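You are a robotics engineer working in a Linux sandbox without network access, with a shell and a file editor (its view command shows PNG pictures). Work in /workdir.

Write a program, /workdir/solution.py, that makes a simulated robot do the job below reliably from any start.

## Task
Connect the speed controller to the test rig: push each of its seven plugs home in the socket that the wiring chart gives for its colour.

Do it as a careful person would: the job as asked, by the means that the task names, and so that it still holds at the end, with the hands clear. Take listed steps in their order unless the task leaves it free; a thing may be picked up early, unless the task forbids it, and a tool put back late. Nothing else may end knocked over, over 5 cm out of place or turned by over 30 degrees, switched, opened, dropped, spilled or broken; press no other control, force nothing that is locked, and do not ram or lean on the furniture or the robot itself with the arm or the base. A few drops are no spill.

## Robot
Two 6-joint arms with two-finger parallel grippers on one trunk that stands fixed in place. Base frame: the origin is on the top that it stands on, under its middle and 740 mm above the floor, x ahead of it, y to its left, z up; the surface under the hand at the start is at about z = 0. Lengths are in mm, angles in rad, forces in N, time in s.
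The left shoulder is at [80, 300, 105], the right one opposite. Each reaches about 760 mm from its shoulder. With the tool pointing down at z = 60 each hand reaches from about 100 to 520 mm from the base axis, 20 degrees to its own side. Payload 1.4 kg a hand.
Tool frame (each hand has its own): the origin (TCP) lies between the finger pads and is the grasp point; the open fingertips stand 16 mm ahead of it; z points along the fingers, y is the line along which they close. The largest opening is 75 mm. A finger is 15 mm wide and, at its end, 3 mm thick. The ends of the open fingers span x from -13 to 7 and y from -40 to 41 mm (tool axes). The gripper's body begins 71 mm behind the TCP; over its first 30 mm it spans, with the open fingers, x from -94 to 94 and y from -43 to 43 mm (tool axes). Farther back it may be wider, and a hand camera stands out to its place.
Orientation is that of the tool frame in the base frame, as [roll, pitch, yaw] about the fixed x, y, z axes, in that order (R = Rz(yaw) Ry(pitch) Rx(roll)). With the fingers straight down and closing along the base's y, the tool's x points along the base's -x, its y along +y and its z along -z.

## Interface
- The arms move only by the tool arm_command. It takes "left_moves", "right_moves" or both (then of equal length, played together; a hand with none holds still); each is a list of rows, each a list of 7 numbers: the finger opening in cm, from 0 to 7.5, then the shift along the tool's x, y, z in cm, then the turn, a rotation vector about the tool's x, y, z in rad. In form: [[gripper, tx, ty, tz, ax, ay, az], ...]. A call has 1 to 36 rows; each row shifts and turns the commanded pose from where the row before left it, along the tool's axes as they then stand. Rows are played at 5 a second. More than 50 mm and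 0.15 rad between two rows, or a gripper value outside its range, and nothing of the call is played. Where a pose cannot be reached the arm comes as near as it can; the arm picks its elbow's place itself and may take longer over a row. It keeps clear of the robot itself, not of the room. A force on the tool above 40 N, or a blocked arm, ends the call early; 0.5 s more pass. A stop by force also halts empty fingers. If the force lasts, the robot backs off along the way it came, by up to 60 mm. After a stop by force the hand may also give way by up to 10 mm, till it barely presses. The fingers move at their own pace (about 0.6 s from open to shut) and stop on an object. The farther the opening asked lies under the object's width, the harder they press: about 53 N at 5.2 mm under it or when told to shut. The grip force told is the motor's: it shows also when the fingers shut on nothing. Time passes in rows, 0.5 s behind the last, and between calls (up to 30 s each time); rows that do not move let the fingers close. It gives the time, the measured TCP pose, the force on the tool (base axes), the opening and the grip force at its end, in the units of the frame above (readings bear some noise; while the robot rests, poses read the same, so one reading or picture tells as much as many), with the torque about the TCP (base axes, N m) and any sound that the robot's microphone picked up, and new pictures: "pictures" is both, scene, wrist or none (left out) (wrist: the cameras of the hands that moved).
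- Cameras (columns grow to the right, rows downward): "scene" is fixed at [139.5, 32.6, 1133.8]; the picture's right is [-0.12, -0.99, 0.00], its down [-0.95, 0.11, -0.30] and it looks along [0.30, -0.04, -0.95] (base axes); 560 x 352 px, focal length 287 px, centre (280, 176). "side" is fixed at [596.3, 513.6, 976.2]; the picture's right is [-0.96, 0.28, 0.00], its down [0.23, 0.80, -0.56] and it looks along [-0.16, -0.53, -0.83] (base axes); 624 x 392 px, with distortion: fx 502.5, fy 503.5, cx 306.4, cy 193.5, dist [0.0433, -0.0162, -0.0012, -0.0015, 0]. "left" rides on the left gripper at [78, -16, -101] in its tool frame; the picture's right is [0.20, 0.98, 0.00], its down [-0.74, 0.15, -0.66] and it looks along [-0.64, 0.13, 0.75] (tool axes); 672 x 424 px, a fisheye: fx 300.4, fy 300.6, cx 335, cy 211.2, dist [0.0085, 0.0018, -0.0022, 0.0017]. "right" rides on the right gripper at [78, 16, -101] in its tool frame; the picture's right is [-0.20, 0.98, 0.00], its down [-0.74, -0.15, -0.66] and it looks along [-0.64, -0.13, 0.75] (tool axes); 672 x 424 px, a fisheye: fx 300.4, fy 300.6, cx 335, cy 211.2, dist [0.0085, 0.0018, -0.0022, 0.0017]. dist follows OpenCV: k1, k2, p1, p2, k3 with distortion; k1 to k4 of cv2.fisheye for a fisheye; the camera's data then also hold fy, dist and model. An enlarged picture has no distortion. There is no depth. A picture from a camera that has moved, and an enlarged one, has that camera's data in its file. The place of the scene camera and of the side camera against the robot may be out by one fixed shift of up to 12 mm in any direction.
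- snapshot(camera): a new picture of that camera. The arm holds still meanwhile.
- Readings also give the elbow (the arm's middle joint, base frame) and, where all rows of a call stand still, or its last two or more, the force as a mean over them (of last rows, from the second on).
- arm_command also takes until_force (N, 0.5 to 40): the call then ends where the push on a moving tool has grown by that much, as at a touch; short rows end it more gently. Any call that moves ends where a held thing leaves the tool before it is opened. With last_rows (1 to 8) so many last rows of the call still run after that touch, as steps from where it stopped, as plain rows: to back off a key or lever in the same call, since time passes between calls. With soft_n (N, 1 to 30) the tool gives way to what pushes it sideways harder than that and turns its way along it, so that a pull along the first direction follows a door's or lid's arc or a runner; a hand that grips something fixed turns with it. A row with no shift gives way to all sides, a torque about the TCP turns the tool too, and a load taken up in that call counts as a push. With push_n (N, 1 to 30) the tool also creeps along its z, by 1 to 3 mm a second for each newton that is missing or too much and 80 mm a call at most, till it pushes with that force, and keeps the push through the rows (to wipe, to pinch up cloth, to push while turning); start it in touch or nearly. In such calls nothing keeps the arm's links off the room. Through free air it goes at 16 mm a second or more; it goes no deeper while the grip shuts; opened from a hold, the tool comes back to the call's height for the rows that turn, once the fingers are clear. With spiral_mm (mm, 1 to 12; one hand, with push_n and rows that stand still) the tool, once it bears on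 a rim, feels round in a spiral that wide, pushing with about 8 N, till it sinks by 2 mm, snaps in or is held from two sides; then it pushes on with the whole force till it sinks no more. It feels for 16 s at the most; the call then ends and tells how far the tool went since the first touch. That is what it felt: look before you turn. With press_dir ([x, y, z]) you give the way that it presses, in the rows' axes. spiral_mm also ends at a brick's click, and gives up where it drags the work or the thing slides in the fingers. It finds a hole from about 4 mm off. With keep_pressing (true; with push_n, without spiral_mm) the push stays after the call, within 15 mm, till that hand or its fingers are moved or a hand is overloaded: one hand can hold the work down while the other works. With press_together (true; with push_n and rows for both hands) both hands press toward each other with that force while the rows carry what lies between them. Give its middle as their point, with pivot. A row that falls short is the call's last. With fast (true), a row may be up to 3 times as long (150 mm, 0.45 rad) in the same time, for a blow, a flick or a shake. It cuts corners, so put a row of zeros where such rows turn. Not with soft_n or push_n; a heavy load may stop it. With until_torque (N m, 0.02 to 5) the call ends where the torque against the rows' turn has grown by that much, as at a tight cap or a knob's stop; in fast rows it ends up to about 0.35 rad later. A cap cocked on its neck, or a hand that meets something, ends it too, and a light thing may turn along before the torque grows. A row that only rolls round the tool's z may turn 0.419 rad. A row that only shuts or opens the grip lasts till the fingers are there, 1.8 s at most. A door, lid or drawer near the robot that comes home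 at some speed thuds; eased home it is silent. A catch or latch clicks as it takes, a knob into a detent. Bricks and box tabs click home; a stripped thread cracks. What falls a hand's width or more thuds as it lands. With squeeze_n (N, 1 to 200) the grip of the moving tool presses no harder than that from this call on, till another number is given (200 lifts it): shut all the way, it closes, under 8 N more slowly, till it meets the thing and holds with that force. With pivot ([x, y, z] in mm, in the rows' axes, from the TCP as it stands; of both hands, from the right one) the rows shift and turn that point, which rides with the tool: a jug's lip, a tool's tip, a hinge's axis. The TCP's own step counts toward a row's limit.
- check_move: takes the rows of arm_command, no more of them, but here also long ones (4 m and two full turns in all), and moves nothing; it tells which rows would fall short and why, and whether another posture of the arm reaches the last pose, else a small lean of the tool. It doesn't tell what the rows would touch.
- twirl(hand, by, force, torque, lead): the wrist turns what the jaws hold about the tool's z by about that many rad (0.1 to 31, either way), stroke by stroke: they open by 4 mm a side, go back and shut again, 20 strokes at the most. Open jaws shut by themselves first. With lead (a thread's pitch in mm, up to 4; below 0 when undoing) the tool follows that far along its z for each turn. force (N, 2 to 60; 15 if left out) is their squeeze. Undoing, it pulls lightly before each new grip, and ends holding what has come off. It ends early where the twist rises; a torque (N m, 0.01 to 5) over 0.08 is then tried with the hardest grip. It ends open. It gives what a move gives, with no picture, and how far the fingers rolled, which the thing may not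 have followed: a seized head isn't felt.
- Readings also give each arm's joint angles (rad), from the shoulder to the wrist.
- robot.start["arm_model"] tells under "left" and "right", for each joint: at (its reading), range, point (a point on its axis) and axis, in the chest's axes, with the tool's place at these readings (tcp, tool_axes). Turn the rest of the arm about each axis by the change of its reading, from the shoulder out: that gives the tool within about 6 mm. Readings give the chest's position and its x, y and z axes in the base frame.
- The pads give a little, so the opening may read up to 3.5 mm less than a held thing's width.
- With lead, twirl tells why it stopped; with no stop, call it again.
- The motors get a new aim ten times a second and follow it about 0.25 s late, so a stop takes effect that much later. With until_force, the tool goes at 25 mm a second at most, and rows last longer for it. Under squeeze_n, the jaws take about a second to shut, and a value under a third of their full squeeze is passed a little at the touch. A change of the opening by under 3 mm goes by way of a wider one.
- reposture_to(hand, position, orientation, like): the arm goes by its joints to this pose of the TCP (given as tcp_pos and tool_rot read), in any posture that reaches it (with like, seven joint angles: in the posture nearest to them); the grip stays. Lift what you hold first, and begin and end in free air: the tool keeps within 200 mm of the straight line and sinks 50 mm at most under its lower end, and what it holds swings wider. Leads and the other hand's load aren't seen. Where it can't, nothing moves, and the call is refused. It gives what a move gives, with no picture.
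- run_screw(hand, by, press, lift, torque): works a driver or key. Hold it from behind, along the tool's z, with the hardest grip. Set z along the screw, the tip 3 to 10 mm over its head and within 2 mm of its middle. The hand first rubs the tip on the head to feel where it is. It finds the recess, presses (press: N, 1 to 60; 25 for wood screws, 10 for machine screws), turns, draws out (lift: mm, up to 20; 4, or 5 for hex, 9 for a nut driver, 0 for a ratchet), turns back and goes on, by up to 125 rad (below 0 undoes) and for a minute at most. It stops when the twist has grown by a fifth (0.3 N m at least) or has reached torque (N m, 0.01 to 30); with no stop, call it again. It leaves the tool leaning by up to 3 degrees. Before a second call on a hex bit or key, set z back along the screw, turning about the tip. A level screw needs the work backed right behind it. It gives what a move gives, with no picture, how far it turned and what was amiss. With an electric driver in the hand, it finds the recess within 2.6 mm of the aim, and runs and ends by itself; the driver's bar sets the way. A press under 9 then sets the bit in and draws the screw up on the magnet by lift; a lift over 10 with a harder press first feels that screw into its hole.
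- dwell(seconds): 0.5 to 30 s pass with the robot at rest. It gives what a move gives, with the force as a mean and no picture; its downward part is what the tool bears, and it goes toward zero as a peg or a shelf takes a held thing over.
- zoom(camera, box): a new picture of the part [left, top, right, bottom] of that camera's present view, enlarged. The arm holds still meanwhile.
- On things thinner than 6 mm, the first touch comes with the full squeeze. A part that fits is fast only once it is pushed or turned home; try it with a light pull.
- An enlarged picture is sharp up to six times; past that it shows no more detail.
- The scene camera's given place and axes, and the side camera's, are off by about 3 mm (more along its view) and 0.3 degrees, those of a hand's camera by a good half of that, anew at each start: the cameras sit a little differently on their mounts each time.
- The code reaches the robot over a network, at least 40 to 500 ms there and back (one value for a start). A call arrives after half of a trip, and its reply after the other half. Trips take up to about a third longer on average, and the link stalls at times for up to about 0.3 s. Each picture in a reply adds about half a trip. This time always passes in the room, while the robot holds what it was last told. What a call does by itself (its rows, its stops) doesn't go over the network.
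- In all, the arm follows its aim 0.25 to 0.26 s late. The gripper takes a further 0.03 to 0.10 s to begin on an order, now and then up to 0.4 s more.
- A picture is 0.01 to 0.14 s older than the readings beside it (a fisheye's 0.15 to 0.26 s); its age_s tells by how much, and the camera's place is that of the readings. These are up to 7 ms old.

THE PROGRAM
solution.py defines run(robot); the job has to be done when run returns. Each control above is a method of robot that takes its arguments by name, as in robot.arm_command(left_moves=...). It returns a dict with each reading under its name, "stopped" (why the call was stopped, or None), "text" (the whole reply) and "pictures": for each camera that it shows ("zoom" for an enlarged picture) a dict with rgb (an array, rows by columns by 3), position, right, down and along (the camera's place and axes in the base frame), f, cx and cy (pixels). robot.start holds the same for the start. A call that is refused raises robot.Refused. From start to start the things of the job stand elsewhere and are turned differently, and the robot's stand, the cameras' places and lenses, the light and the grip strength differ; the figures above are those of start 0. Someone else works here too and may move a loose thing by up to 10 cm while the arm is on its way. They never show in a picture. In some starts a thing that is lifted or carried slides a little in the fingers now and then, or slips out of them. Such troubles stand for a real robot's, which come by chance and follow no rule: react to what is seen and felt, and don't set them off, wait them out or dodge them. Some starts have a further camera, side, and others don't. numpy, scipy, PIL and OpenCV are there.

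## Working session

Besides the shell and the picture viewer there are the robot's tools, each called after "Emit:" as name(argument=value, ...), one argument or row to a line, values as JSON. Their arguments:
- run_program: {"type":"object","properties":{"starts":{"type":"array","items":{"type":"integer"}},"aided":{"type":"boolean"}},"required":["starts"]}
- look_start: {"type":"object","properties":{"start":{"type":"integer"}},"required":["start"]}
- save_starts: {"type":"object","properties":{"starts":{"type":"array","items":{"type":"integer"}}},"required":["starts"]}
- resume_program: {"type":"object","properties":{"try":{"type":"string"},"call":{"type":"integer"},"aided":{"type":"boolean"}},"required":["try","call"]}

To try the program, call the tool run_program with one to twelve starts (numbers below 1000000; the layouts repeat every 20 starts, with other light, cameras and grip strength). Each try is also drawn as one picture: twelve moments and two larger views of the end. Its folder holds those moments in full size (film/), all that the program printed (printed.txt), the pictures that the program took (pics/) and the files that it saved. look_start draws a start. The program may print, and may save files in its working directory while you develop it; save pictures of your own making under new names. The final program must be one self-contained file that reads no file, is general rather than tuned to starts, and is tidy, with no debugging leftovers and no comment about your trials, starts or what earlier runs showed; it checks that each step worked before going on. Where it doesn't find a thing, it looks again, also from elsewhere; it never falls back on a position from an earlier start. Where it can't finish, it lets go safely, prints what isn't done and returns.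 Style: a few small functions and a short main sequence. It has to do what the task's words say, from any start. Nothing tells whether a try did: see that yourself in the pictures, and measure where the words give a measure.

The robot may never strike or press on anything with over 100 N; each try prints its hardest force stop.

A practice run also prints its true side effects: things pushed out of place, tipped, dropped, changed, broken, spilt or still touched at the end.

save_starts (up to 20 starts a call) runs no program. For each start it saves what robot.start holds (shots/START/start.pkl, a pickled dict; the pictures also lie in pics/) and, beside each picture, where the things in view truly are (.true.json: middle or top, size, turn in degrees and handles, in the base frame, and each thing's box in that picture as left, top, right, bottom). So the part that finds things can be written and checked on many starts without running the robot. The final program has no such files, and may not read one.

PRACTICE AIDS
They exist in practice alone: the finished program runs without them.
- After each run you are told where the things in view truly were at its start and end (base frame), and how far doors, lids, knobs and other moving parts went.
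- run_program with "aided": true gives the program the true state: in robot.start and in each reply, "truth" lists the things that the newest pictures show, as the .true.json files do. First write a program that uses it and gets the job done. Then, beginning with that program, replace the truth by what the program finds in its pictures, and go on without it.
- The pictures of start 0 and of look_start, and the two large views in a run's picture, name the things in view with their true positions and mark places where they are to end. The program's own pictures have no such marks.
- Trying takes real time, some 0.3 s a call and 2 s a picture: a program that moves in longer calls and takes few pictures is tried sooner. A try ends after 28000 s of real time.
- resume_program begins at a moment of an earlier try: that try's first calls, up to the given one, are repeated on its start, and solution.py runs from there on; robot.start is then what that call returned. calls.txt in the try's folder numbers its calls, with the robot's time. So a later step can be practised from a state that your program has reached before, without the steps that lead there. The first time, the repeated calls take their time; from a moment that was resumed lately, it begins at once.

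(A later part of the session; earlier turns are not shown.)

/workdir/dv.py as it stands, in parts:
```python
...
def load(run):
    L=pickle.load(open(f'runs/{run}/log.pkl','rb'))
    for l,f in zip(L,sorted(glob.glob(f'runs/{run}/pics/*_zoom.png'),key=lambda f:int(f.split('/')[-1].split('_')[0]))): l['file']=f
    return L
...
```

```bash
cd /workdir && cat src/c_plugs.py src/d_arm.py
```

```text
# ---------------------------------------------------------------- the plugs

def box_corners(middle, half):
    return np.array(middle, float) + np.array(list(itertools.product((-1, 1), repeat=3))) * half


def colour_fields(view, colour):
    """How much each pixel looks like a plug of this colour (0 to 1), and a field for its edges."""
    hue, saturation, value = cv2.split(cv2.cvtColor(view.rgb, cv2.COLOR_RGB2HSV))
    vivid = saturation * value / (value + 20)
    if colour == "white":
        light = view.grey / view.bench_grey()
        return np.clip((light - 0.9) / 0.45, 0, 1.3) * np.clip((0.35 - vivid) / 0.15, 0, 1), light
    away = {name: 180 - np.abs(180 - np.abs(hue - own)) for name, own in HUES.items()}
    other = np.minimum.reduce([np.full_like(hue, 40)] + [away[name] for name in HUES if name != colour])
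    likeness = np.clip((vivid - 0.15) / 0.35, 0, 1) * np.clip((other - away[colour]) / 8 + 0.5, 0, 1)
    return likeness, vivid * np.minimum(3 * likeness, 1)


def plug_patches(colour, up):
    """Where a plug shows its colour and where not.  Only its top tells a white one from the bench."""
    halo = [(box_corners(middle, half + 3.5), -1.0) for middle, half, _ in (BODY, NOSE)]
    tail = [(box_corners((-17, 0, 0), (3, 2.3, 2.3)), -4.0), (box_corners((-26, 0, 0), (3, 1.3, 1.3)), 1.0)]
    nose, body = ([(box_corners(middle, half - 0.5), float(colour != "white")),
                   (box_corners(middle + up * (half - 0.5), (half - 0.5) * (1 - up)), 1.0)]
                  for middle, half, _ in (NOSE, BODY))
    from_behind, from_ahead = halo + nose + body + tail, halo + tail[::-1] + nose + body
    return lambda seen: from_behind if inv(seen)[0, 3] < -BODY_FRONT else from_ahead


def plug_outline(seen, colour, up):
    """Points, tangents and outward directions round a plug, or round the top of a white one."""
    eye, rows = inv(seen)[:3, 3], []
    for (middle, half, radius), axis in itertools.product((BODY, NOSE), range(3)):
        along, reach = np.eye(3)[axis], half[axis] - radius - 0.5
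        for first, second in itertools.product((-1, 1), repeat=2):
            side = first * np.roll(along, 1) + second * np.roll(along, 2)
            edge = middle + side * (half - radius)
            faces_seen, on_top = ((eye - edge) * side > 0).sum(), side @ up > 0
            if faces_seen == 1 and (colour != "white" or on_top or side[0] < 0):
                bulge = unit(np.cross(along, eye - edge))
                outward = bulge = bulge * np.sign(bulge @ side)
            elif faces_seen == 2 and colour == "white" and on_top:
                bulge, outward = unit(side - 0.5 * up), unit(side - 2 * up)
            else:
                continue
            rows += [(edge + radius * bulge + t * along, along, outward, bulge)
                     for t in np.linspace(-reach, reach, int(1.5 * reach) + 1)]
    points, tangents, outward, bulge = np.array(rows).transpose(1, 0, 2)
    sight, clear = points + 0.9 * bulge - eye, np.ones(len(points), bool)
    for middle, half, _ in (BODY, NOSE, RELIEF):
        near, far = np.sort([(middle - half - eye) / sight, (middle + half - eye) / sight], axis=0)
        clear &= (near.max(1) > far.min(1)) | (near.max(1) > 1) & (colour == "white")
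    return points[clear], tangents[clear], outward[clear]


def fit_plug(view, colour, fields, guesses, constrain, spread, hidden):
    """Fit a plug near the best of the guesses, all with the same side up: its pose and a score.

    Poses are in the camera's frame; constrain(pose) puts a rough match where the plug can be.
    """
    up = np.eye(3)[np.argmax(np.abs((view.camera @ guesses[0])[2, :3]))]
    patches, likeness = plug_patches(colour, up), fields[0] * (1 - hidden)
    guess = constrain(match(view, likeness, guesses, patches, 12)[1])
    spine = np.outer([1, -1], np.arange(14, 23))[..., None] * (1, 0, 0) + 3 * up
    nose, tail = view.sample(view.rgb.max(axis=2) + 255 * hidden, view.pixels(apply(guess, spine)), 255).min(1)
    reversed_guesses = [other for other in guesses if other[:3, 0] @ guess[:3, 0] < -0.8]
    if nose < 0.6 * tail and reversed_guesses:  # the black sleeve belongs at the tail
        guess = constrain(match(view, likeness, reversed_guesses, patches, 12)[1])
    found, share, _ = fit_edges(view, fields[1], guess, lambda at: plug_outline(at, colour, up),
                                hidden, spread, (3, 2.5, 2, 1.5, 1, 0.7, 0.7), 0.06)
    return found, share * match(view, likeness, [found], patches, 0)[0]


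def plug_on_bench(view, colour):
    """Where a picture shows this plug lying, in the bench frame, or None."""
    fields, seen = colour_fields(view, colour), inv(view.camera)
    above = view.flatten(fields[0] * (1 - view.hand), seen @ pose((-200, 0, 12)), 400, 1120, 0.5)
    blobs = cv2.blur(above, (9, 9)) - cv2.blur(cv2.morphologyEx(above, cv2.MORPH_OPEN, np.ones((25, 25))), (9, 9))
    best = (PLUG_SCORE, None)
    for _ in range(4):
        _, strength, _, peak = cv2.minMaxLoc(blobs)
        cv2.circle(blobs, peak, 12, 0, -1)
        for roll, height in ((0, BODY[1][2]), (np.pi / 2, BODY[1][1])):
            if strength < 0.25 or best[0] > 0.7:
                break
            spot = (2 * peak[0] - 400, 2 * peak[1] - 560, height)
            guesses = [seen @ level(spot, yaw) @ pose(turn=(roll, 0, 0)) for yaw in range(0, 360, 12)]

            def on_bench(at):
                sight = at[:3, 3] * (height - view.camera[2, 3]) / (view.camera[2, :3] @ at[:3, 3])
                return pose(sight - at[:3, 3]) @ at

            upright = np.abs((view.camera @ guesses[0])[2, :3])
            found, score = fit_plug(view, colour, fields, guesses, on_bench,
                                    np.r_[4 - 3 * upright, 0.02 + 0.15 * upright], view.hand)
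            if DEBUG: print('   ', colour, round(strength,2), (view.camera@found)[:3,3], round(roll), round(score,2))
            if score > best[0] and view.shows(apply(found, box_corners((6, 0, 0), (19, 10, 8)))).all():
                best = (score, view.camera @ found)
    view.score = best[0]
    return best[1]


# ---------------------------------------------------------------- an arm and its camera

def camera_pose(picture):
    axes = np.transpose([picture["right"], picture["down"], picture["along"]])
    return pose(picture["position"], Rotation.from_matrix(axes).as_rotvec())


class Arm:
    """One arm, steered in the bench frame.

    Its readings are off by some degrees, so each sight of the rig feeds a Kalman filter that
    holds the joint offsets, the bench's place and a rest error that fades as the arm moves on.
    """

    SPREAD = np.r_[[0.02] * 3, [0.06] * 3, 60, 60, 2, 0.003, 0.003, 0.05, [0.7] * 3, [0.004] * 3]

    def __init__(self, robot, side):
        self.robot, self.side, self.sign = robot, side, 1 if side == "left" else -1
        model, chest = robot.start["arm_model"][side], np.array(robot.start["chest position"])
        self.turning = np.ptp(model["range"], axis=1) > 0
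        self.zero, self.limits, points, axes = (np.array(model[key], float)[self.turning]
                                                for key in ("at", "range", "point", "axis"))
        self.axes = list(zip(points + chest, unit(axes)))
        self.tip = pose(model["tcp"] + chest, Rotation.from_matrix(model["tool_axes"]).inv().as_rotvec())
        self.read(robot.start)
        self.command, self.opening = self.joints, 75.0
        self.lens = robot.start["pictures"][side]
        self.mount = self.stated_mount = inv(self.forward(self.joints)[0]) @ camera_pose(self.lens)
        self.bench, self.errors, self.doubt = np.eye(4), np.zeros(18), np.diag(self.SPREAD ** 2)

    def forward(self, joints):
        """The tool's pose in the base frame at these joint angles, and the Jacobian."""
        chain, lines = np.eye(4), []
        for (point, axis), angle in zip(self.axes, joints - self.zero):
            lines.append((apply(chain, point), chain[:3, :3] @ axis))
            link = pose(point, axis * angle)
            link[:3, 3] -= link[:3, :3] @ point
            chain = chain @ link
        chain, (points, axes) = chain @ self.tip, np.transpose(lines, (1, 0, 2))
        return chain, np.c_[np.cross(axes, chain[:3, 3] - points), axes].T

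    def inverse(self, goal, joints, offsets=0.0, margin=0.04):
        """The joint angles nearest to a base-frame pose, and by how far they miss it."""
        weights = np.array([1, 1, 1, 200, 200, 200.0])
        for _ in range(40):
            tool, jacobian = self.forward(joints + offsets)
            error = weights * np.r_[goal[:3, 3] - tool[:3, 3], twist(goal @ inv(tool))[3:]]
            miss, slope = np.linalg.norm(error), weights[:, None] * jacobian
            if miss < 0.01:
                break
            step = np.linalg.solve(slope.T @ slope + (1 + 5 * miss) * np.eye(6), slope.T @ error)
            step *= min(1.0, 0.3 / np.abs(step).max())
            joints = np.clip(joints + step, self.limits[:, 0] + margin, self.limits[:, 1] - margin)
        return joints, miss

    def tool(self, errors=None):
        """Where the tool truly is, in the bench frame."""
        errors = self.errors if errors is None else errors
        return (inv(self.bench @ pose(errors[6:9], errors[9:12]))
                @ self.forward(self.joints + errors[:6])[0] @ pose(errors[12:15], errors[15:]))

    def solve(self, goal, near):
        """The joint readings that truly put the tool at a bench-frame pose, and the miss."""
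        errors = self.errors
        goal = self.bench @ pose(errors[6:9], errors[9:12]) @ goal @ inv(pose(errors[12:15], errors[15:]))
        return self.inverse(goal, near, errors[:6])

    def learn(self, bench_seen, information):
        """Take in where the camera sees the bench."""
        def misfit(errors):
            return twist(inv(bench_seen) @ inv(self.tool(errors) @ self.mount))

        errors, prior = self.errors, inv(self.doubt)
        for _ in range(3):
            now = misfit(errors)
            slope = np.transpose([(misfit(errors + 1e-4 * e) - now) / 1e-4 for e in np.eye(18)])
            self.doubt = inv(prior + slope.T @ information @ slope)
            errors = errors - self.doubt @ (slope.T @ information @ now + prior @ (errors - self.errors))
        self.errors = errors

    def read(self, reply):
        tool = pose(reply[f"{self.side}_tcp_pos"],
                    Rotation.from_euler("xyz", reply[f"{self.side}_tool_rot"]).as_rotvec())
        self.joints = self.inverse(tool, np.array(reply[f"{self.side}_joint angles"])[self.turning], margin=-1)[0]
        self.gap, self.force = reply[f"{self.side}_finger_gap"], np.array(reply[f"{self.side}_ft_force"])

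    def play(self, path, **options):
        """Command these joint angles, one row each; return what stopped the arm, if anything."""
        before, stopped = self.joints, None
        while len(path) and not stopped:
            poses = [self.forward(joints)[0] for joints in (self.command, *path[:36])]
            rows = [[self.opening / 10, *map(float, twist(inv(a) @ b) / [10, 10, 10, 1, 1, 1])]
                    for a, b in zip(poses, poses[1:])]
            reply = self.robot.arm_command(**{f"{self.side}_moves": rows}, **options)
            self.read(reply)
            stopped, self.text = reply["stopped"], reply["text"]
            self.command, path = self.joints if stopped else path[:36][-1], path[36:]
        kept = np.r_[np.ones(12), np.full(6, np.exp(-np.abs(self.joints - before).max() / 0.4))]
        self.errors = kept * self.errors
        self.doubt = np.outer(kept, kept) * self.doubt + np.diag((1 - kept ** 2) * self.SPREAD ** 2)
        return stopped

    def go(self, *goals, speed=30.0, **options):
        """Move through free air on straight lines, by speed mm a row, allowing for friction."""
        path, start = [self.joints], self.tool()
        for goal in goals:
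            change = twist(inv(start) @ goal)
            steps = int(max(np.linalg.norm(change[:3]) / speed, np.linalg.norm(change[3:]) / 0.12)) + 1
            for share in np.arange(1, steps + 1) / steps:
                path.append(self.solve(start @ pose(share * change[:3], share * change[3:]), path[-1])[0])
            start = goal
        ahead = path[-1] - path[max(0, len(path) - 3)]
        lead = np.where(np.abs(ahead) > 6e-4, 0.5 * JOINT_SLACK * np.sign(ahead), self.command - self.joints)
        stopped = self.play([joints + lead for joints in path[1:] + path[-1:]], **options)
        self.command = self.joints + np.clip(self.command - self.joints, -1.3 * JOINT_SLACK, 1.3 * JOINT_SLACK)
        return stopped

    def settle(self, goal, tolerance, point=(0, 0, 0), tries=4):
        """Correct the pose until a point that rides with the tool is where the goal puts it."""
        for _ in range(tries):
            if (np.linalg.norm(apply(self.tool(), point) - apply(goal, point)) < tolerance
                    and np.linalg.norm(twist(inv(goal) @ self.tool())[3:]) < 0.02):
                return
            self.go(goal)

    def grip(self, opening, **options):
        self.opening = opening
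        self.play([self.command] * 2, **options)

    def look(self, points):
        """An enlarged picture that covers these points of the bench frame."""
        rays = unit(apply(inv(self.tool() @ self.mount), points))
        at = self.lens["f"] * np.minimum(np.arccos(rays[:, 2:]), 0.85) * unit(rays[:, :2])
        at = np.clip(at + (self.lens["cx"], self.lens["cy"]), 12, np.subtract(self.lens["rgb"].shape[1::-1], 12))
        box = [int(edge) for edge in (*(at.min(0) - 10), *(at.max(0) + 10))]
        picture = self.robot.zoom(camera=self.side, box=box)["pictures"]["zoom"]
        return View(picture, self.tool() @ self.mount, self.mount, self.gap)

    def sight_rig(self, view, taken, slack=12.0, hidden=None):
        """Correct the arm's and the view's pose by the rig in it; tell whether it was found."""
        seen, share, information = fit_rig(view, inv(view.camera), taken, slack, hidden)
        if DEBUG: print('    rig share %.2f'%share, 'moved', tw(inv(self.tool())@inv(seen)@inv(self.mount)))
        if share > 0.7:
            self.learn(seen, information)
            view.camera = self.tool() @ self.mount
        return share > 0.7

    def find_fingertips(self):
        """Correct the camera's place on the hand by where it sees the open fingertips."""
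        tips = np.array([(7, sign * (self.gap / 2 + 1), 16) for sign in (1, -1)])
        view = self.look(apply(self.tool(), np.vstack([tips + (0, 12, 10), tips - (0, 12, 10)])))
        dark = -np.log(view.rgb.max(axis=2) + 20)
        end = np.array([(x, y, z) for x, y, z in FINGER[:4] - (7, 1, 16)] + [(0, -1, -9), (0, 2.2, -9), (-20, -1, -9), (-20, 2.2, -9)])
        halo = end + 2 * np.sign(end - (-3, 0, -1)) * (1, 1, 0) + (0, 0, 2) * (end[:, 2:] == 0)
        rays = []
        for tip, flip in zip(tips, ((1, 1, 1), (1, -1, 1))):
            patches = [(halo * flip, -1.0), (end * flip, 1.0)]
            score, found = match(view, dark, [inv(self.mount) @ pose(tip)], lambda _: patches, 7, 6)
            rays.append(self.mount[:3, :3] @ unit(found[:3, 3]))
            view.tips = getattr(view, 'tips', []) + [(found, end*flip, score)]
        across = [np.eye(3) - np.outer(ray, ray) for ray in rays]
        eye = np.linalg.solve(sum(across), sum(a @ tip for a, tip in zip(across, tips)))
        if DEBUG: print('    mount shift', eye - self.mount[:3, 3], [round(t[2],2) for t in view.tips])
        if np.linalg.norm(eye - self.mount[:3, 3]) < 8:
            self.mount = pose(eye - self.mount[:3, 3]) @ self.mount
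```

```bash
cd /workdir && cat exp1.py src/z_dev.py dv.py lib.py
```

```text
GRIP = hand_pose((-11,0,11.5),0,30)
def rig_points(): return box_corners((0,0,35),(0,300,45))
def survey(arm):
    s=arm.sign
    arm.go(hand_pose([250,310*s,130],0,0));arm.find_fingertips()
    arm.go(hand_pose([280,90*s,230],-8*s,42))
    view=arm.look(box_corners((490,20,35),(0,380,45)))
    seen,share,info=search_rig(view,view.camera[2,:3])
    B=view.camera@seen;arm.bench=level((*B[:2,3],0),heading(B));arm.learn(seen,info);view.camera=arm.tool()@arm.mount
    print(arm.side,'share',share,tw(B))
    arm.go(hand_pose([-150,150*s,200],0,15))
    view=arm.look(box_corners((-90,160*s,0),(110,200,0)));arm.sight_rig(view,(),25)
    P={c:plug_on_bench(view,c) for c in (('white','red','blue') if s>0 else ('yellow','purple','green','orange'))}
    print({c:None if p is None else tw(p)[[0,1,5]] for c,p in P.items()})
    return P
def park(arm): arm.go(hand_pose([-200,330*arm.sign,190],0,15))
def in_hand(arm,colour,grip):
    view=arm.look(apply(arm.tool()@grip,box_corners((0,0,0),(22,22,18))))
    hidden=np.zeros_like(view.hand);near=hand_parts(arm.gap)[0 if arm.mount[1,3]>0 else 1]
    paint(hidden,view.pixels(apply(inv(arm.mount),near)),1.0);hidden=cv2.dilate(hidden,np.ones((9,9)))
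    def con(at):
        g=arm.mount@at;g[1,3]=0;return inv(arm.mount)@g
    found,score=fit_plug(view,colour,colour_fields(view,colour),[inv(arm.mount)@grip],con,(3,.7,3,.01,.1,.01),hidden)
    view.plug=found;view.colour=colour
    print('    in hand [%d] %.2f'%(view.n,score),tw(inv(grip)@arm.mount@found),'gap',arm.gap)
    return arm.mount@found
def push(arm,grip,seat,F,depth):
    goal=pose((depth,0,0))@seat@inv(grip);q=arm.solve(goal,arm.joints)[0]
    T,J=arm.forward(q+arm.errors[:6]);R=T[:3,:3]@goal[:3,:3].T;f=R@[F,0,0];r=T[:3,:3]@apply(grip,(20,0,0))
    tau=J.T@np.r_[f,np.cross(r,f)]/1000
    qc=q+tau/JOINT_STIFFNESS+0.5*JOINT_SLACK*np.where(abs(q-arm.joints)>6e-4,np.sign(q-arm.joints),0)
    n=2+int(abs(qc-arm.command).max()/.06);arm.play([arm.command+(qc-arm.command)*min(1,k/n) for k in range(1,n+2)])
    e=inv(seat)@arm.tool()@grip;print('   F',F,'aim %.1f'%depth,'tip',apply(e,(25,0,0))-[25,0,0],'rot',tw(e)[3:],'force',arm.force)
    return e[0,3]
def job(arm,colour,plug,k,taken):
    print('==',colour)
    arm.opening=38
    for i in range(2):
        G=level(plug[:3,3],heading(plug))@GRIP
        if plug[0,3]>-55 and abs(heading(plug))>45: G=level(plug[:3,3],heading(plug))@hand_pose((-11,0,11.5),0,30,10*np.sign(heading(plug))*-1)
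        if i==0: arm.go(pose((0,0,110))@G,pose((0,0,45))@G)
        else: arm.settle(pose((0,0,45))@G,3)
        view=arm.look(np.vstack([apply(plug,box_corners((0,0,0),(50,50,0))),box_corners((0,plug[1,3]+40*np.sin(np.radians(heading(plug))),38),(0,60,20))]))
        arm.sight_rig(view,taken);new=plug_on_bench(view,colour)
        if new is None or abs(tw(inv(plug)@new)[5])>40: print('lost');return
        print('    plug [%d]'%view.n,round(view.score,2),tw(inv(plug)@new));plug=new;view.plug=inv(view.camera)@new;view.colour=colour
        if i==0: break
    G=level((*plug[:2,3],8),heading(plug))@hand_pose((-11,0,11.5),0,30,-10*np.sign(heading(plug))*(plug[0,3]>-55 and abs(heading(plug))>45))
    arm.go(G,speed=15);print('    at',tw(inv(G)@arm.tool()));arm.settle(G,1);print('    at',tw(inv(G)@arm.tool()),arm.force)
    arm.grip(0);print('    closed',arm.gap,tw(inv(G)@arm.tool()))
    grip=in_hand(arm,colour,inv(GRIP))
    seat=pose((-13,SOCKET_Y[k],SOCKET_Z))
    up=pose((0,0,50))@arm.tool()
    arm.go(up,pose((-60,0,20))@seat@inv(grip),pose((-45,0,0))@seat@inv(grip),speed=20);print('    force',arm.force)
    for back in (45,17,15):
        if back<45:
            g=pose((-back,0,0))@seat@inv(grip);arm.go(g,speed=10)
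            for _ in range(3):
                e=inv(g@grip)@arm.tool()@grip;d=apply(e,(25,0,0))-[25,0,0];print('    tip',d,tw(e)[3:])
                if abs(d[1:]).max()<.3:break
                arm.go(g)
        grip=in_hand(arm,colour,grip)
        view=arm.look(box_corners((0,SOCKET_Y[k],35),(0,120,40)))
        hid=np.zeros_like(view.hand);paint(hid,view.pixels(apply(inv(arm.mount)@grip,box_corners((3,0,0),(25,12,10)))),1.0)
        arm.sight_rig(view,taken,0 if back<45 else 8,hid);view.taken=list(taken)
    g=pose((-14,0,0))@seat@inv(grip);arm.settle(g,.4,apply(grip,(25,0,0)))
    d=-14
    for F in (0,0,0,2,4,6,8,10,12,14,16,18):
        d=push(arm,grip,seat,F,min(d+3,0))
    in_hand(arm,colour,grip)
    push(arm,grip,seat,0,d)
    for F in (-3,-6): push(arm,grip,seat,F,d)
    push(arm,grip,seat,0,d)
    arm.grip(34);arm.go(pose((-15,0,50))@arm.tool(),speed=15);taken.append(k)
    arm.look(box_corners((-15,SOCKET_Y[k],38),(25,30,15)))
    arm.go(pose((-40,0,40))@arm.tool())
def run(robot):
    A={h:Arm(robot,h) for h in('left','right')};P={};taken=[]
    K=dict(white=6,blue=5,orange=4,red=3,green=2,yellow=1,purple=0)
    A['right'].go(hand_pose([280,-330,190],0,5))
    for h,cs in (('left',('white','red','blue')),('right',('purple','yellow','green'))):
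        a=A[h];P=survey(a)
        for c in cs:
            if P[c] is not None: job(a,c,P[c],K[c],taken)
        park(a)


# ======== development only
import pickle, time, traceback
DEBUG = True
np.set_printoptions(precision=1, suppress=True, linewidth=200)
cv2.setNumThreads(1)
def tw(T): t=twist(T);t[3:]=np.degrees(t[3:]);return t
LOG=[]
class Spy:
    def __init__(s,robot): s.r=robot;s.start=robot.start;s.Refused=robot.Refused;s.n=0;s.t=0
    def __getattr__(s,name):
        def f(**k):
            o=getattr(s.r,name)(**k);s.n+=1;s.t=o.get('time_s',s.t)
            if name=='arm_command':
                extra=[l for l in o['text'].split('\n') if l and 'joints allow' not in l and 'stops so far' not in l and not l.startswith('stopped') and not l.startswith(('left_','right_','time_s','chest'))]
                if extra or o['stopped']: print('   [%d]'%s.n,o['stopped'],' | '.join(extra)[:300])
            return o
        return f
_look=Arm.look
def look(s,points):
    v=_look(s,points);v.n=s.robot.n+1
    LOG.append(dict(n=v.n,side=s.side,camera=v.camera.copy(),mount=s.mount.copy(),gap=s.gap,f=v.f,centre=v.centre,fn=[f.name for f in traceback.extract_stack()[-4:-1]],joints=s.joints.copy(),view=v))
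    return v
Arm.look=look
_run=run
def run(robot):
    t=time.process_time();spy=Spy(robot)
    try: _run(spy)
    except Exception: print(traceback.format_exc())
    for l in LOG:
        v=l.pop('view');l['after']=v.camera;l['notes']={k:getattr(v,k) for k in ('tips','plug','colour','taken') if hasattr(v,k)}
    pickle.dump(LOG,open('log.pkl','wb'));print('cpu %.0f s, robot %.0f s, calls %d, pictures %d'%(time.process_time()-t,spy.t,spy.n,len(LOG)))
from lib import *
def load(run):
    L=pickle.load(open(f'runs/{run}/log.pkl','rb'))
    for l,f in zip(L,sorted(glob.glob(f'runs/{run}/pics/*_zoom.png'),key=lambda f:int(f.split('/')[-1].split('_')[0]))): l['file']=f
    return L
def view(run,l):
    rgb=cv2.imread(l['file'])[...,::-1]
    return View(dict(rgb=rgb,f=l['f'],cx=l['centre'][0]+.5,cy=l['centre'][1]+.5),l['after'],l['mount'],l['gap'])
def draw(run,l):
    v=view(run,l);im=cv2.imread(l['file'])[...,::-1].copy();N=l['notes']
    X=apply(inv(l['after']),rig_model(())[1][0]);dots(im,v.pixels(X[X[:,2]>20]),(0,255,0),1)
    if 'plug' in N:
        up=np.eye(3)[np.argmax(abs((l['after']@N['plug'])[2,:3]))]
        dots(im,v.pixels(apply(N['plug'],plug_outline(N['plug'],N['colour'],up)[0])),(255,0,255) if N['colour'] not in('purple','red') else (0,255,255),1.3)
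    for f,e,s in N.get('tips',()): cv2.polylines(im,[cv2.convexHull(v.pixels(apply(f,e)).astype('i'))],True,(255,0,0))
    cv2.putText(im,'%d %s'%(l['n'],l['fn'][-1]),(5,25),0,.9,(255,255,0),2)
    return bgr(im)
if __name__=='__main__':
    run=sys.argv[1];L=load(run);a=sys.argv[4:]
    sel=[l for l in L if not a or any((int(x.split('-')[0])<=l['n']<=int(x.split('-')[-1])) if x[0].isdigit() else x in l['fn'][-1] for x in a)]
    mont.mont([draw(run,l) for l in sel],'v/a.png',int(sys.argv[2]),int(sys.argv[3]))
import glob,pickle,mont,time,json,sys,os
for _f in sorted(glob.glob('/workdir/src/[a-y]_*.py')): exec(compile(open(_f).read(),_f,'exec'))
np.set_printoptions(precision=2,suppress=True,linewidth=190)
def rdpose(o,h): return pose(o[h+'_tcp_pos'],Rotation.from_euler('xyz',o[h+'_tool_rot']).as_rotvec())
def campose(c):
    T=np.eye(4);T[:3,:3]=Rotation.from_matrix(np.array([c['right'],c['down'],c['along']]).T).as_matrix();T[:3,3]=c['position'];return T
def tw(T): t=twist(T);t[3:]=np.degrees(t[3:]);return t
def dots(im,uv,col=(255,0,0),r=1):
    for p in uv:
        if abs(p).max()<3000: cv2.circle(im,(int(p[0]*8),int(p[1]*8)),int(8*r),col,-1,cv2.LINE_AA,3)
def bgr(im): return np.ascontiguousarray(np.clip(im,0,255).astype('u1')[...,::-1])
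cv2.setNumThreads(1)
```

View /workdir/start0/pics/000_scene.png

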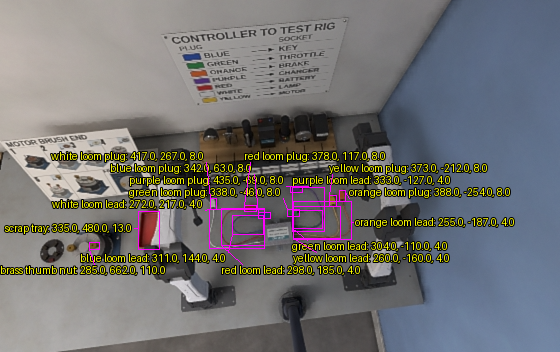

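```bash
cd /workdir && ls runs runs/010_start0 && cat runs/010_start0/printed.txt | head -150; cat mont.py
```

```text
runs:
002_start0
003_start6
004_start4
004_start6
005_start0
006_start0
006_start14
006_start19
006_start2
006_start7
007_start0
007_start2
008_start2
008_start6
009_start2
009_start6
010_start0
010_start2

runs/010_start0:
calls.txt
film
film.png
log.pkl
pics
printed.txt
solution.py
    mount shift [0.3 1.  0.9] [0.25, 0.24]
left share 1.0 [490.9  54.4 -26.    7.    2.3  -3.3]
    rig share 1.00 moved [-5.2 -1.4  0.2 -0.8  0.3 -0.2]
    white 1.26 [-78.9 247.4   7.8] 0 1.0
    red 1.0 [-111.6  103.6    8.2] 0 0.8
    blue 1.0 [-147.2   48.8    8. ] 0 0.89
{'white': array([-78.9, 247.4,   2.4]), 'red': array([-111.6,  103.6,  -87.3]), 'blue': array([-147.2,   48.8,  -89.9])}
== white
    rig share 0.98 moved [ 2.5  0.3  0.   0.5 -0.6  0.2]
    white 1.2 [-78.1 247.5   7.6] 0 0.88
    plug [10] 0.88 [ 0.8  0.1 -0.3 -0.1 -0.4  0.2]
    at [ 1.1  1.1  0.4 -0.1  0.   0.2]
    at [ 0.9  0.2  0.3 -0.1  0.1  0.1] [-1.1  0.3  0.9]
    closed 20.0 [ 0.7  0.6  0.3 -0.   0.1  0.1]
    in hand [14] 0.04 [-0.5  0.2  1.4  0.  -1.9 -0. ] gap 20.0
    force [ 0.6 -0.5 -0.7]
    in hand [16] 0.03 [-5.3  0.2 -9.8 -0.  -3.3 -0. ] gap 20.0
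    rig share 1.00 moved [ 0.4  0.1 -0.3  0.   0.2 -0.2]
    tip [-1.2 -0.8 -0.5] [0. 0. 0.]
    tip [-1.  -1.3  0.1] [-0.4  0.4  0.1]
    tip [-0.9 -0.7  0.2] [-0.3  0.4  0.1]
    in hand [22] 0.10 [-0.9 -0.3  0.8 -0.  -1.9  0. ] gap 20.0
    rig share 0.99 moved [ 0.2 -0.8 -0.   0.1  0.1 -0. ]
    tip [-4.4  0.2 -3.2] [ 0.1  0.7 -0.1]
    tip [-4.1  0.5 -2.5] [0.1 1.1 0.2]
    tip [-4.   0.3 -2.6] [ 0.1  1.1 -0.1]
    in hand [28] 0.11 [-0.6 -0.   0.4 -0.   0.1  0.1] gap 20.0
    rig share 1.00 moved [ 0.5 -0.5  0.   0.1  0.1  0. ]
   F 0 aim -11.0 tip [-19.   -0.4  -2.7] rot [ 0.1  1.5 -0.2] force [-6.9  0.6 -0.5]
   F 0 aim -16.0 tip [-15.5  -0.9  -4.8] rot [-0.1  0.5 -0. ] force [-1.7 -0.1 -0.2]
   F 0 aim -12.5 tip [-15.   -1.2  -4.8] rot [-0.1  0.5 -0.1] force [-5.7  1.1 -0.5]
   F 2 aim -12.0 tip [-12.8  -0.7  -4.5] rot [-0.1  0.2 -0.2] force [-5.8  0.2 -1.4]
   F 4 aim -9.8 tip [-11.3  -0.6  -4.2] rot [-0.1  0.2  0.3] force [-10.2   1.   -2.1]
   F 6 aim -8.3 tip [-9.9 -0.7 -4.1] rot [-0.1  0.4 -0.1] force [-10.9   0.6  -1.1]
   F 8 aim -6.9 tip [-8.9 -0.5 -4.1] rot [-0.1  0.2  0.1] force [-11.   -0.4  -1.5]
   F 10 aim -5.9 tip [-7.4 -0.5 -3.6] rot [-0.2  0.2 -0.1] force [-14.    0.5  -3.3]
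   [41] None heard: snap
   F 12 aim -4.4 tip [-4.1 -0.3 -3.8] rot [ 0.1 -0.1  0.2] force [-17.5   0.9  -1.7]
   [42] stopped in row 3 (left hand): the arm was blocked (hand on something outside); the commanded pose is now the measured one stops so far: 1 | stopped in row 3 (left hand): the arm was blocked (hand on something outside); the commanded pose is now the measured one
   F 14 aim -1.1 tip [-9.6 -1.5 -5.6] rot [-0.   1.3 -0.2] force [-0.4  0.1 -3.1]
   [43] stopped in row 10 (left hand): the arm was blocked; the commanded pose is now the measured one stops so far: 2 | stopped in row 10 (left hand): the arm was blocked; the commanded pose is now the measured one
   F 16 aim -6.6 tip [-9.5 -1.5 -5.6] rot [-0.3  0.8 -0.4] force [ 0.7 -0.9 -2.3]
   [44] None stops so far: 2
   F 18 aim -6.5 tip [-3.5  0.  -3.5] rot [-0.  -0.6 -0.1] force [-23.2   0.3  -3.2]
    in hand [46] 0.12 [-0.5 -0.   0.3  0.   0.2 -0. ] gap 20.0
   [46] None stops so far: 2
   F 0 aim -3.5 tip [-9.  -0.5 -5.4] rot [-0.2  1.4  0. ] force [-6.2  0.9 -1.4]
   [47] None stops so far: 2
   F -3 aim -3.5 tip [-9.7 -1.2 -5.4] rot [-0.1  1.4 -0.1] force [ 2.8 -0.9 -0.7]
   [48] None stops so far: 2
   F -6 aim -3.5 tip [-12.3  -0.8  -6.4] rot [-0.   2.1 -0. ] force [ 2.8 -0.7 -1.5]
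   [49] None stops so far: 2
   F 0 aim -3.5 tip [-9.1 -0.4 -5.4] rot [-0.1  1.4 -0. ] force [-2.1  0.5 -3.4]
   [50] None stops so far: 2
   [51] None stops so far: 2
   [53] None stops so far: 2
== red
   [54] None stops so far: 2
    rig share 1.00 moved [ 3.4  1.6 -2.1 -0.   0.2 -0.4]
    red 1.0 [-109.7  101.9    8.4] 0 0.84
    plug [56] 0.84 [  1.8   1.8   0.2  -0.    0.3 -15.9]
   [56] None stops so far: 2
    at [-0.2 -0.8  0.  -0.1  0.2 -0. ]
    at [-0.2 -0.8  0.  -0.1  0.2 -0. ] [ 0.  -0.4 -0.4]
   [57] None stops so far: 2
    closed 20.1 [-0.6 -0.8  0.3 -0.1  0.3 -0.1]
    in hand [59] 0.40 [ 0.3 -0.   1.5  0.1  1.1  0.1] gap 20.1
   [59] None stops so far: 2
    force [-2.   1.  -0.8]
    in hand [61] 0.46 [-0.2 -0.   0.   0.2  0.2 -0.1] gap 20.1
    rig share 1.00 moved [ 1.3  0.   0.5 -0.3 -0.1  0.2]
   [62] None stops so far: 2
    tip [-0.1  1.8  0.6] [ 0.2 -0.3  0.1]
   [63] None stops so far: 2
    tip [-0.3 -0.   0.3] [-0.  -0.1 -0.1]
   [64] None stops so far: 2
    tip [ 1.2 -0.5  1.8] [-0.1 -0.2 -0.1]
   [65] None stops so far: 2
    in hand [67] 0.40 [-0.   0.   0.1  0.1 -0.5  0.1] gap 20.1
    rig share 0.99 moved [ 0.6  0.6  0.4 -0.1  0.   0. ]
   [68] None stops so far: 2
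    tip [ 0.  -0.5  0.3] [-0.   0.1  0. ]
   [69] None stops so far: 2
    tip [ 1.9 -0.9  1.8] [-0.1 -0.3  0.1]
   [70] None stops so far: 2
    tip [ 0.   0.1 -0.8] [0.1 0.2 0.1]
   [71] None stops so far: 2
    in hand [73] 0.41 [ 0.4  0.  -0.2  0.  -0.2  0.1] gap 20.1
    rig share 0.98 moved [ 0.3 -0.5 -0.3  0.1 -0.1  0.1]
   [74] None stops so far: 2
   [75] None stops so far: 2
   [76] None stops so far: 2
   [77] None stops so far: 2
   [78] None stops so far: 2
   F 0 aim -11.0 tip [-11.5   0.6  -0.1] rot [ 0.  -0.1  0. ] force [-0.8  0.6  0.1]
   [79] None stops so far: 2
   F 0 aim -8.5 tip [-10.6  -0.    0.4] rot [ 0.2  0.2 -0. ] force [-1.8  1.7  0.3]
   [80] None stops so far: 2
   F 0 aim -7.6 tip [-10.2  -0.1   0.4] rot [ 0.3  0.4 -0.1] force [-2.4  0.8  0.7]
   [81] None stops so far: 2
   F 2 aim -7.2 tip [-8.6  0.   0.4] rot [ 0.2  0.3 -0. ] force [-2.9 -0.9  0.6]
   [82] None stops so far: 2
   F 4 aim -5.6 tip [-5.3 -0.1  0.7] rot [0.2 0.1 0.1] force [-5.3  0.9 -0.8]
   [83] None stops so far: 2
   F 6 aim -2.3 tip [-3.7 -0.2  0.8] rot [ 0.2  0.2 -0.2] force [-8.  -0.3 -0.5]
   [84] None stops so far: 2
   F 8 aim -0.7 tip [-2.7 -0.2  1.3] rot [-0.2  0.5 -0.3] force [-9.  -0.9  0.9]
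   [85] None stops so far: 2
   F 10 aim 0.0 tip [-1.6 -0.3  1.4] rot [-0.1  0.5  0. ] force [-11.8   1.1   0.3]
   [86] None heard: snap | stops so far: 2
   F 12 aim 0.0 tip [ 3.  -0.3  1.4] rot [-0.5 -0.5  0.1] force [-12.8  -0.6   0.7]
   [87] None stops so far: 2
   F 14 aim 0.0 tip [ 3.5 -0.4  1.6] rot [-0.6 -0.6  0.6] force [-13.1   0.1  -0.7]
   [88] None stops so far: 2
   F 16 aim 0.0 tip [ 3.9 -0.4  2.1] rot [-0.6 -0.7  0.6] force [-14.6  -0.7  -1.4]
   [89] None stops so far: 2
   F 18 aim 0.0 tip [ 4.4 -0.4  2.1] rot [-0.8 -0.8  0.8] force [-19.1   2.9  -2.4]
    in hand [91] 0.38 [ 0.1  0.3 -1.   0.   6.6  0.1] gap 20.1
   [91] None stops so far: 2
   F 0 aim 4.4 tip [0.1 0.  0.6] rot [ 0.2  0.7 -0.1] force [-1.8  0.3 -0.4]
   [92] None stops so far: 2
   F -3 aim 4.4 tip [-1.7 -1.2  0.3] rot [ 0.2  0.9 -0.5] force [ 3.  -2.3  1.1]
   [93] None stops so far: 2
   F -6 aim 4.4 tip [-3.8 -1.9 -0.4] rot [ 0.5  1.5 -0.7] force [1.6 1.7 1. ]
   [94] None stops so far: 2
   F 0 aim 4.4 tip [0.1 0.  0.1] rot [ 0.2  1.1 -0.1] force [-2.1  0.6  2.1]
   [95] None stops so far: 2
   [96] None stops so far: 2
   [98] None stops so far: 2
== blue
   [99] None stops so far: 2
    rig share 0.99 moved [ 0.9  0.9 -0.5 -0.2  0.2 -0. ]
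    blue 1.0 [-147.3   48.     8. ] 0 0.72
    plug [101] 0.72 [ 0.8 -0.1 -0.  -0.2  0.2 -0.9]
   [101] None stops so far: 2
    at [-1.1 -1.6 -1.2 -0.3  0.1 -0.1]
   [102] None stops so far: 2
   [103] None stops so far: 2
   [104] None stops so far: 2
   [105] None stops so far: 2
    at [-0.2 -0.8  0.4  0.3 -0.  -0.1] [-0.9 -0.7 -0.1]
   [106] None stops so far: 2
    closed 20.5 [-0.7  0.5  0.5  0.1 -0.3  0.1]
    in hand [108] 0.48 [ 0.   0.1  0.7 -0.1  0.4  0.1] gap 20.5
   [108] None stops so far: 2
    force [-1.4  0.  -1. ]
    in hand [110] 0.28 [-0.7  0.1  0.3 -0.1  0.3  0. ] gap 20.3
    rig share 0.98 moved [ 0.2 -0.9 -0.3  0.  -0.   0. ]
   [111] None stops so far: 2
    tip [ 0.   0.6 -0.9] [0.1 0.5 0.2]
import sys,cv2,numpy as np
def mont(files,out,cols=2,w=None,label=True):
    ims=[cv2.imread(f) if isinstance(f,str) else f for f in files]
    if w: ims=[cv2.resize(i,(w,int(i.shape[0]*w/i.shape[1])),interpolation=cv2.INTER_AREA if w<i.shape[1] else cv2.INTER_CUBIC) for i in ims]
    H=max(i.shape[0] for i in ims);W=max(i.shape[1] for i in ims)
    rows=(len(ims)+cols-1)//cols
    M=np.zeros((rows*H,cols*W,3),np.uint8)
    for k,i in enumerate(ims):
        M[k//cols*H:k//cols*H+i.shape[0],k%cols*W:k%cols*W+i.shape[1]]=i
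        if label and isinstance(files[k],str): cv2.putText(M,files[k].split('/')[-1][:-4],(k%cols*W+4,k//cols*H+14),0,0.5,(0,255,255),1)
    cv2.imwrite(out,M)
if __name__=='__main__':
    mont(sys.argv[4:],sys.argv[1],int(sys.argv[2]),int(sys.argv[3]) or None)
```

View /workdir/runs/010_start0/film.png

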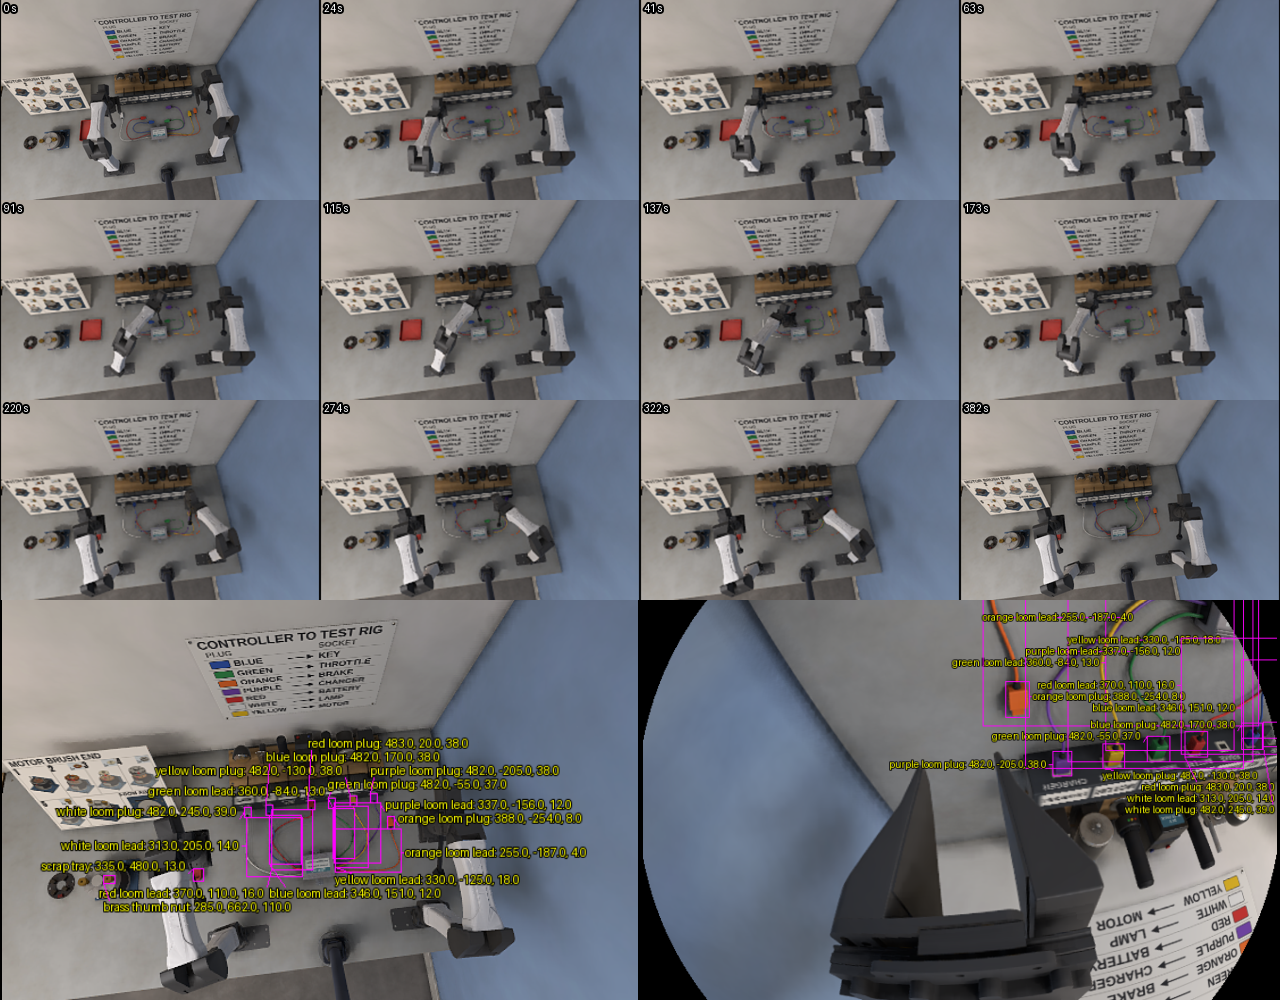

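```bash
cd /workdir && ls shots/0 shots/0/pics; python -c "
import json
d=json.load(open('shots/0/pics/000_scene.true.json'))
print(type(d)); 
for t in (d if isinstance(d,list) else d.get('things',d)): print(t)
" | cut -c1-330 | head -30; cat runs/010_start0/calls.txt | head -12 | cut -c1-200
```

```text
shots/0:
pics
start.pkl

shots/0/pics:
000_left.json
000_left.png
000_left.true.json
000_right.json
000_right.png
000_right.true.json
000_scene.json
000_scene.png
000_scene.true.json
000_side.json
000_side.png
000_side.true.json
<class 'dict'>
{'name': 'green loom lead', 'centre': [304.0, -110.0, 4.0], 'corners': [[287.0, -151.0, 2.0], [328.0, -149.0, 2.0], [339.0, -73.0, 8.0], [284.0, -36.0, 14.0]], 'top_z': 15.0, 'box': [292, 210, 322, 228]}
{'name': 'green loom plug', 'centre': [338.0, -46.0, 8.0], 'size': [21.0, 16.0, 38.0], 'yaw': 3.0, 'tilt': 90, 'foot_top_z': [0.0, 16.0], 'box': [287, 209, 299, 216]}
{'name': 'purple loom lead', 'centre': [333.0, -127.0, 4.0], 'corners': [[277.0, -144.0, 2.0], [406.0, -149.0, 2.0], [435.0, -96.0, 8.0], [268.0, -36.0, 14.0]], 'top_z': 15.0, 'box': [292, 187, 324, 231]}
{'name': 'purple loom plug', 'centre': [435.0, -69.0, 8.0], 'size': [21.0, 16.0, 38.0], 'yaw': 1.0, 'tilt': 90, 'foot_top_z': [0.0, 16.0], 'box': [290, 186, 302, 192]}
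{'name': 'yellow loom lead', 'centre': [260.0, -160.0, 4.0], 'corners': [[252.0, -36.0, 14.0], [256.0, -221.0, 2.0], [346.0, -214.0, 8.0], [252.0, -36.0, 14.0]], 'top_z': 14.0, 'box': [293, 206, 340, 238]}
{'name': 'yellow loom plug', 'centre': [373.0, -212.0, 8.0], 'size': [21.0, 16.0, 38.0], 'yaw': -86.0, 'tilt': 90, 'foot_top_z': [0.0, 16.0], 'box': [329, 195, 336, 206]}
{'name': 'orange loom lead', 'centre': [255.0, -187.0, 4.0], 'corners': [[236.0, -36.0, 14.0], [252.0, -264.0, 2.0], [361.0, -254.0, 8.0], [236.0, -36.0, 14.0]], 'top_z': 14.0, 'box': [293, 201, 351, 239]}
{'name': 'orange loom plug', 'centre': [388.0, -254.0, 8.0], 'size': [21.0, 16.0, 38.0], 'yaw': -92.0, 'tilt': 90, 'foot_top_z': [0.0, 16.0], 'box': [339, 190, 345, 201]}
{'name': 'blue loom lead', 'centre': [311.0, 144.0, 4.0], 'corners': [[294.0, 186.0, 2.0], [280.0, 76.0, 14.0], [342.0, 90.0, 8.0], [335.0, 185.0, 2.0]], 'top_z': 15.0, 'box': [232, 215, 263, 234]}
{'name': 'blue loom plug', 'centre': [342.0, 63.0, 8.0], 'size': [21.0, 16.0, 38.0], 'yaw': 180.0, 'tilt': 90, 'foot_top_z': [0.0, 16.0], 'box': [258, 212, 270, 218]}
{'name': 'red loom lead', 'centre': [298.0, 185.0, 4.0], 'corners': [[251.0, 221.0, 2.0], [260.0, 76.0, 14.0], [377.0, 144.0, 8.0], [357.0, 222.0, 2.0]], 'top_z': 15.0, 'box': [221, 208, 264, 245]}
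{'name': 'red loom plug', 'centre': [378.0, 117.0, 8.0], 'size': [21.0, 16.0, 38.0], 'yaw': -178.0, 'tilt': 90, 'foot_top_z': [0.0, 16.0], 'box': [244, 205, 256, 211]}
{'name': 'white loom lead', 'centre': [272.0, 217.0, 4.0], 'corners': [[240.0, 76.0, 14.0], [240.0, 76.0, 14.0], [390.0, 266.0, 8.0], [272.0, 286.0, 2.0]], 'top_z': 14.0, 'box': [209, 209, 264, 248]}
{'name': 'white loom plug', 'centre': [417.0, 267.0, 8.0], 'size': [21.0, 16.0, 38.0], 'yaw': -87.0, 'tilt': 90, 'foot_top_z': [0.0, 16.0], 'box': [210, 198, 216, 209]}
{'name': 'scrap tray', 'centre': [335.0, 480.0, 13.0], 'size': [140.0, 140.0, 25.0], 'yaw': -93.0, 'tilt': 0, 'foot_top_z': [0.0, 25.0], 'box': [138, 211, 159, 249]}
{'name': 'brass thumb nut', 'centre': [285.0, 662.0, 110.0], 'size': [25.0, 25.0, 26.0], 'yaw': -90.0, 'tilt': 0, 'foot_top_z': [97.0, 123.0], 'box': [89, 242, 99, 249]}
1 1.9 s arm_command
2 4.0 s arm_command
3 4.2 s zoom
4 7.1 s arm_command
5 7.3 s zoom
6 13.1 s arm_command
7 13.3 s zoom
8 16.7 s arm_command
9 16.9 s zoom
10 18.8 s arm_command
11 19.9 s arm_command
12 21.2 s arm_command
```

```bash
cd /workdir && python -c "
import pickle,numpy as np
np.set_printoptions(precision=2,suppress=True)
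s=pickle.load(open('shots/0/start.pkl','rb'))
print(s.keys())
m=s['arm_model']['left']
for k in m: print(k,np.array(m[k]).tolist())
print({k:(v if k!='rgb' else v.shape) for k,v in s['pictures']['left'].items()})
"
```

```text
dict_keys(['stopped', 'text', 'time_s', 'left_tcp_pos', 'left_tool_rot', 'left_ft_force', 'left_ft_torque', 'left_finger_gap', 'left_gripper_force', 'left_joint angles', 'left_elbow', 'right_tcp_pos', 'right_tool_rot', 'right_ft_force', 'right_ft_torque', 'right_finger_gap', 'right_gripper_force', 'right_joint angles', 'right_elbow', 'chest position', 'chest axes', 'pictures', 'arm_model'])
at [0.00628, 0.45082, 0.0, 1.30411, 1.40324, 1.56661, 0.00593]
range [[-2.58309, 3.01942], [-1.53589, 2.05949], [0.0, 0.0], [0.03491, 3.05433], [-1.53589, 1.53589], [0.03491, 3.10669], [-2.05949, 2.05949]]
point [[60.0, 300.0, -40.9], [80.0, 299.8, 0.0], [80.0, 299.8, 0.0], [195.0, 299.1, 237.7], [446.9, 297.5, 251.8], [485.1, 297.3, 177.1], [445.1, 297.4, 142.5]]
axis [[0.0, 0.0, -1.0], [0.0063, 1.0, 0.0], [0.0, 0.0, 0.0], [0.0063, 1.0, 0.0], [0.0063, 1.0, 0.0], [0.9998, -0.0063, -0.0165], [0.0166, 0.0041, 0.9999]]
slides [False, False, False, False, False, False, False]
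tcp [398.9, 296.9, 12.2]
tool_axes [[-0.9999, 0.0004, 0.0166], [0.0003, 1.0, -0.0041], [-0.0166, -0.0041, -0.9999]]
{'position': array([324.1, 281.5, 219.3]), 'right': array([-0.2 ,  0.98,  0.  ]), 'down': array([0.75, 0.15, 0.64]), 'along': array([ 0.63,  0.13, -0.77]), 'f': 300.4, 'cx': 335.0, 'cy': 211.2, 'fy': 300.6, 'dist': array([ 0.01,  0.  , -0.  ,  0.  ]), 'model': 'fisheye', 'age_s': 0.185, 'rgb': (424, 672, 3)}
```

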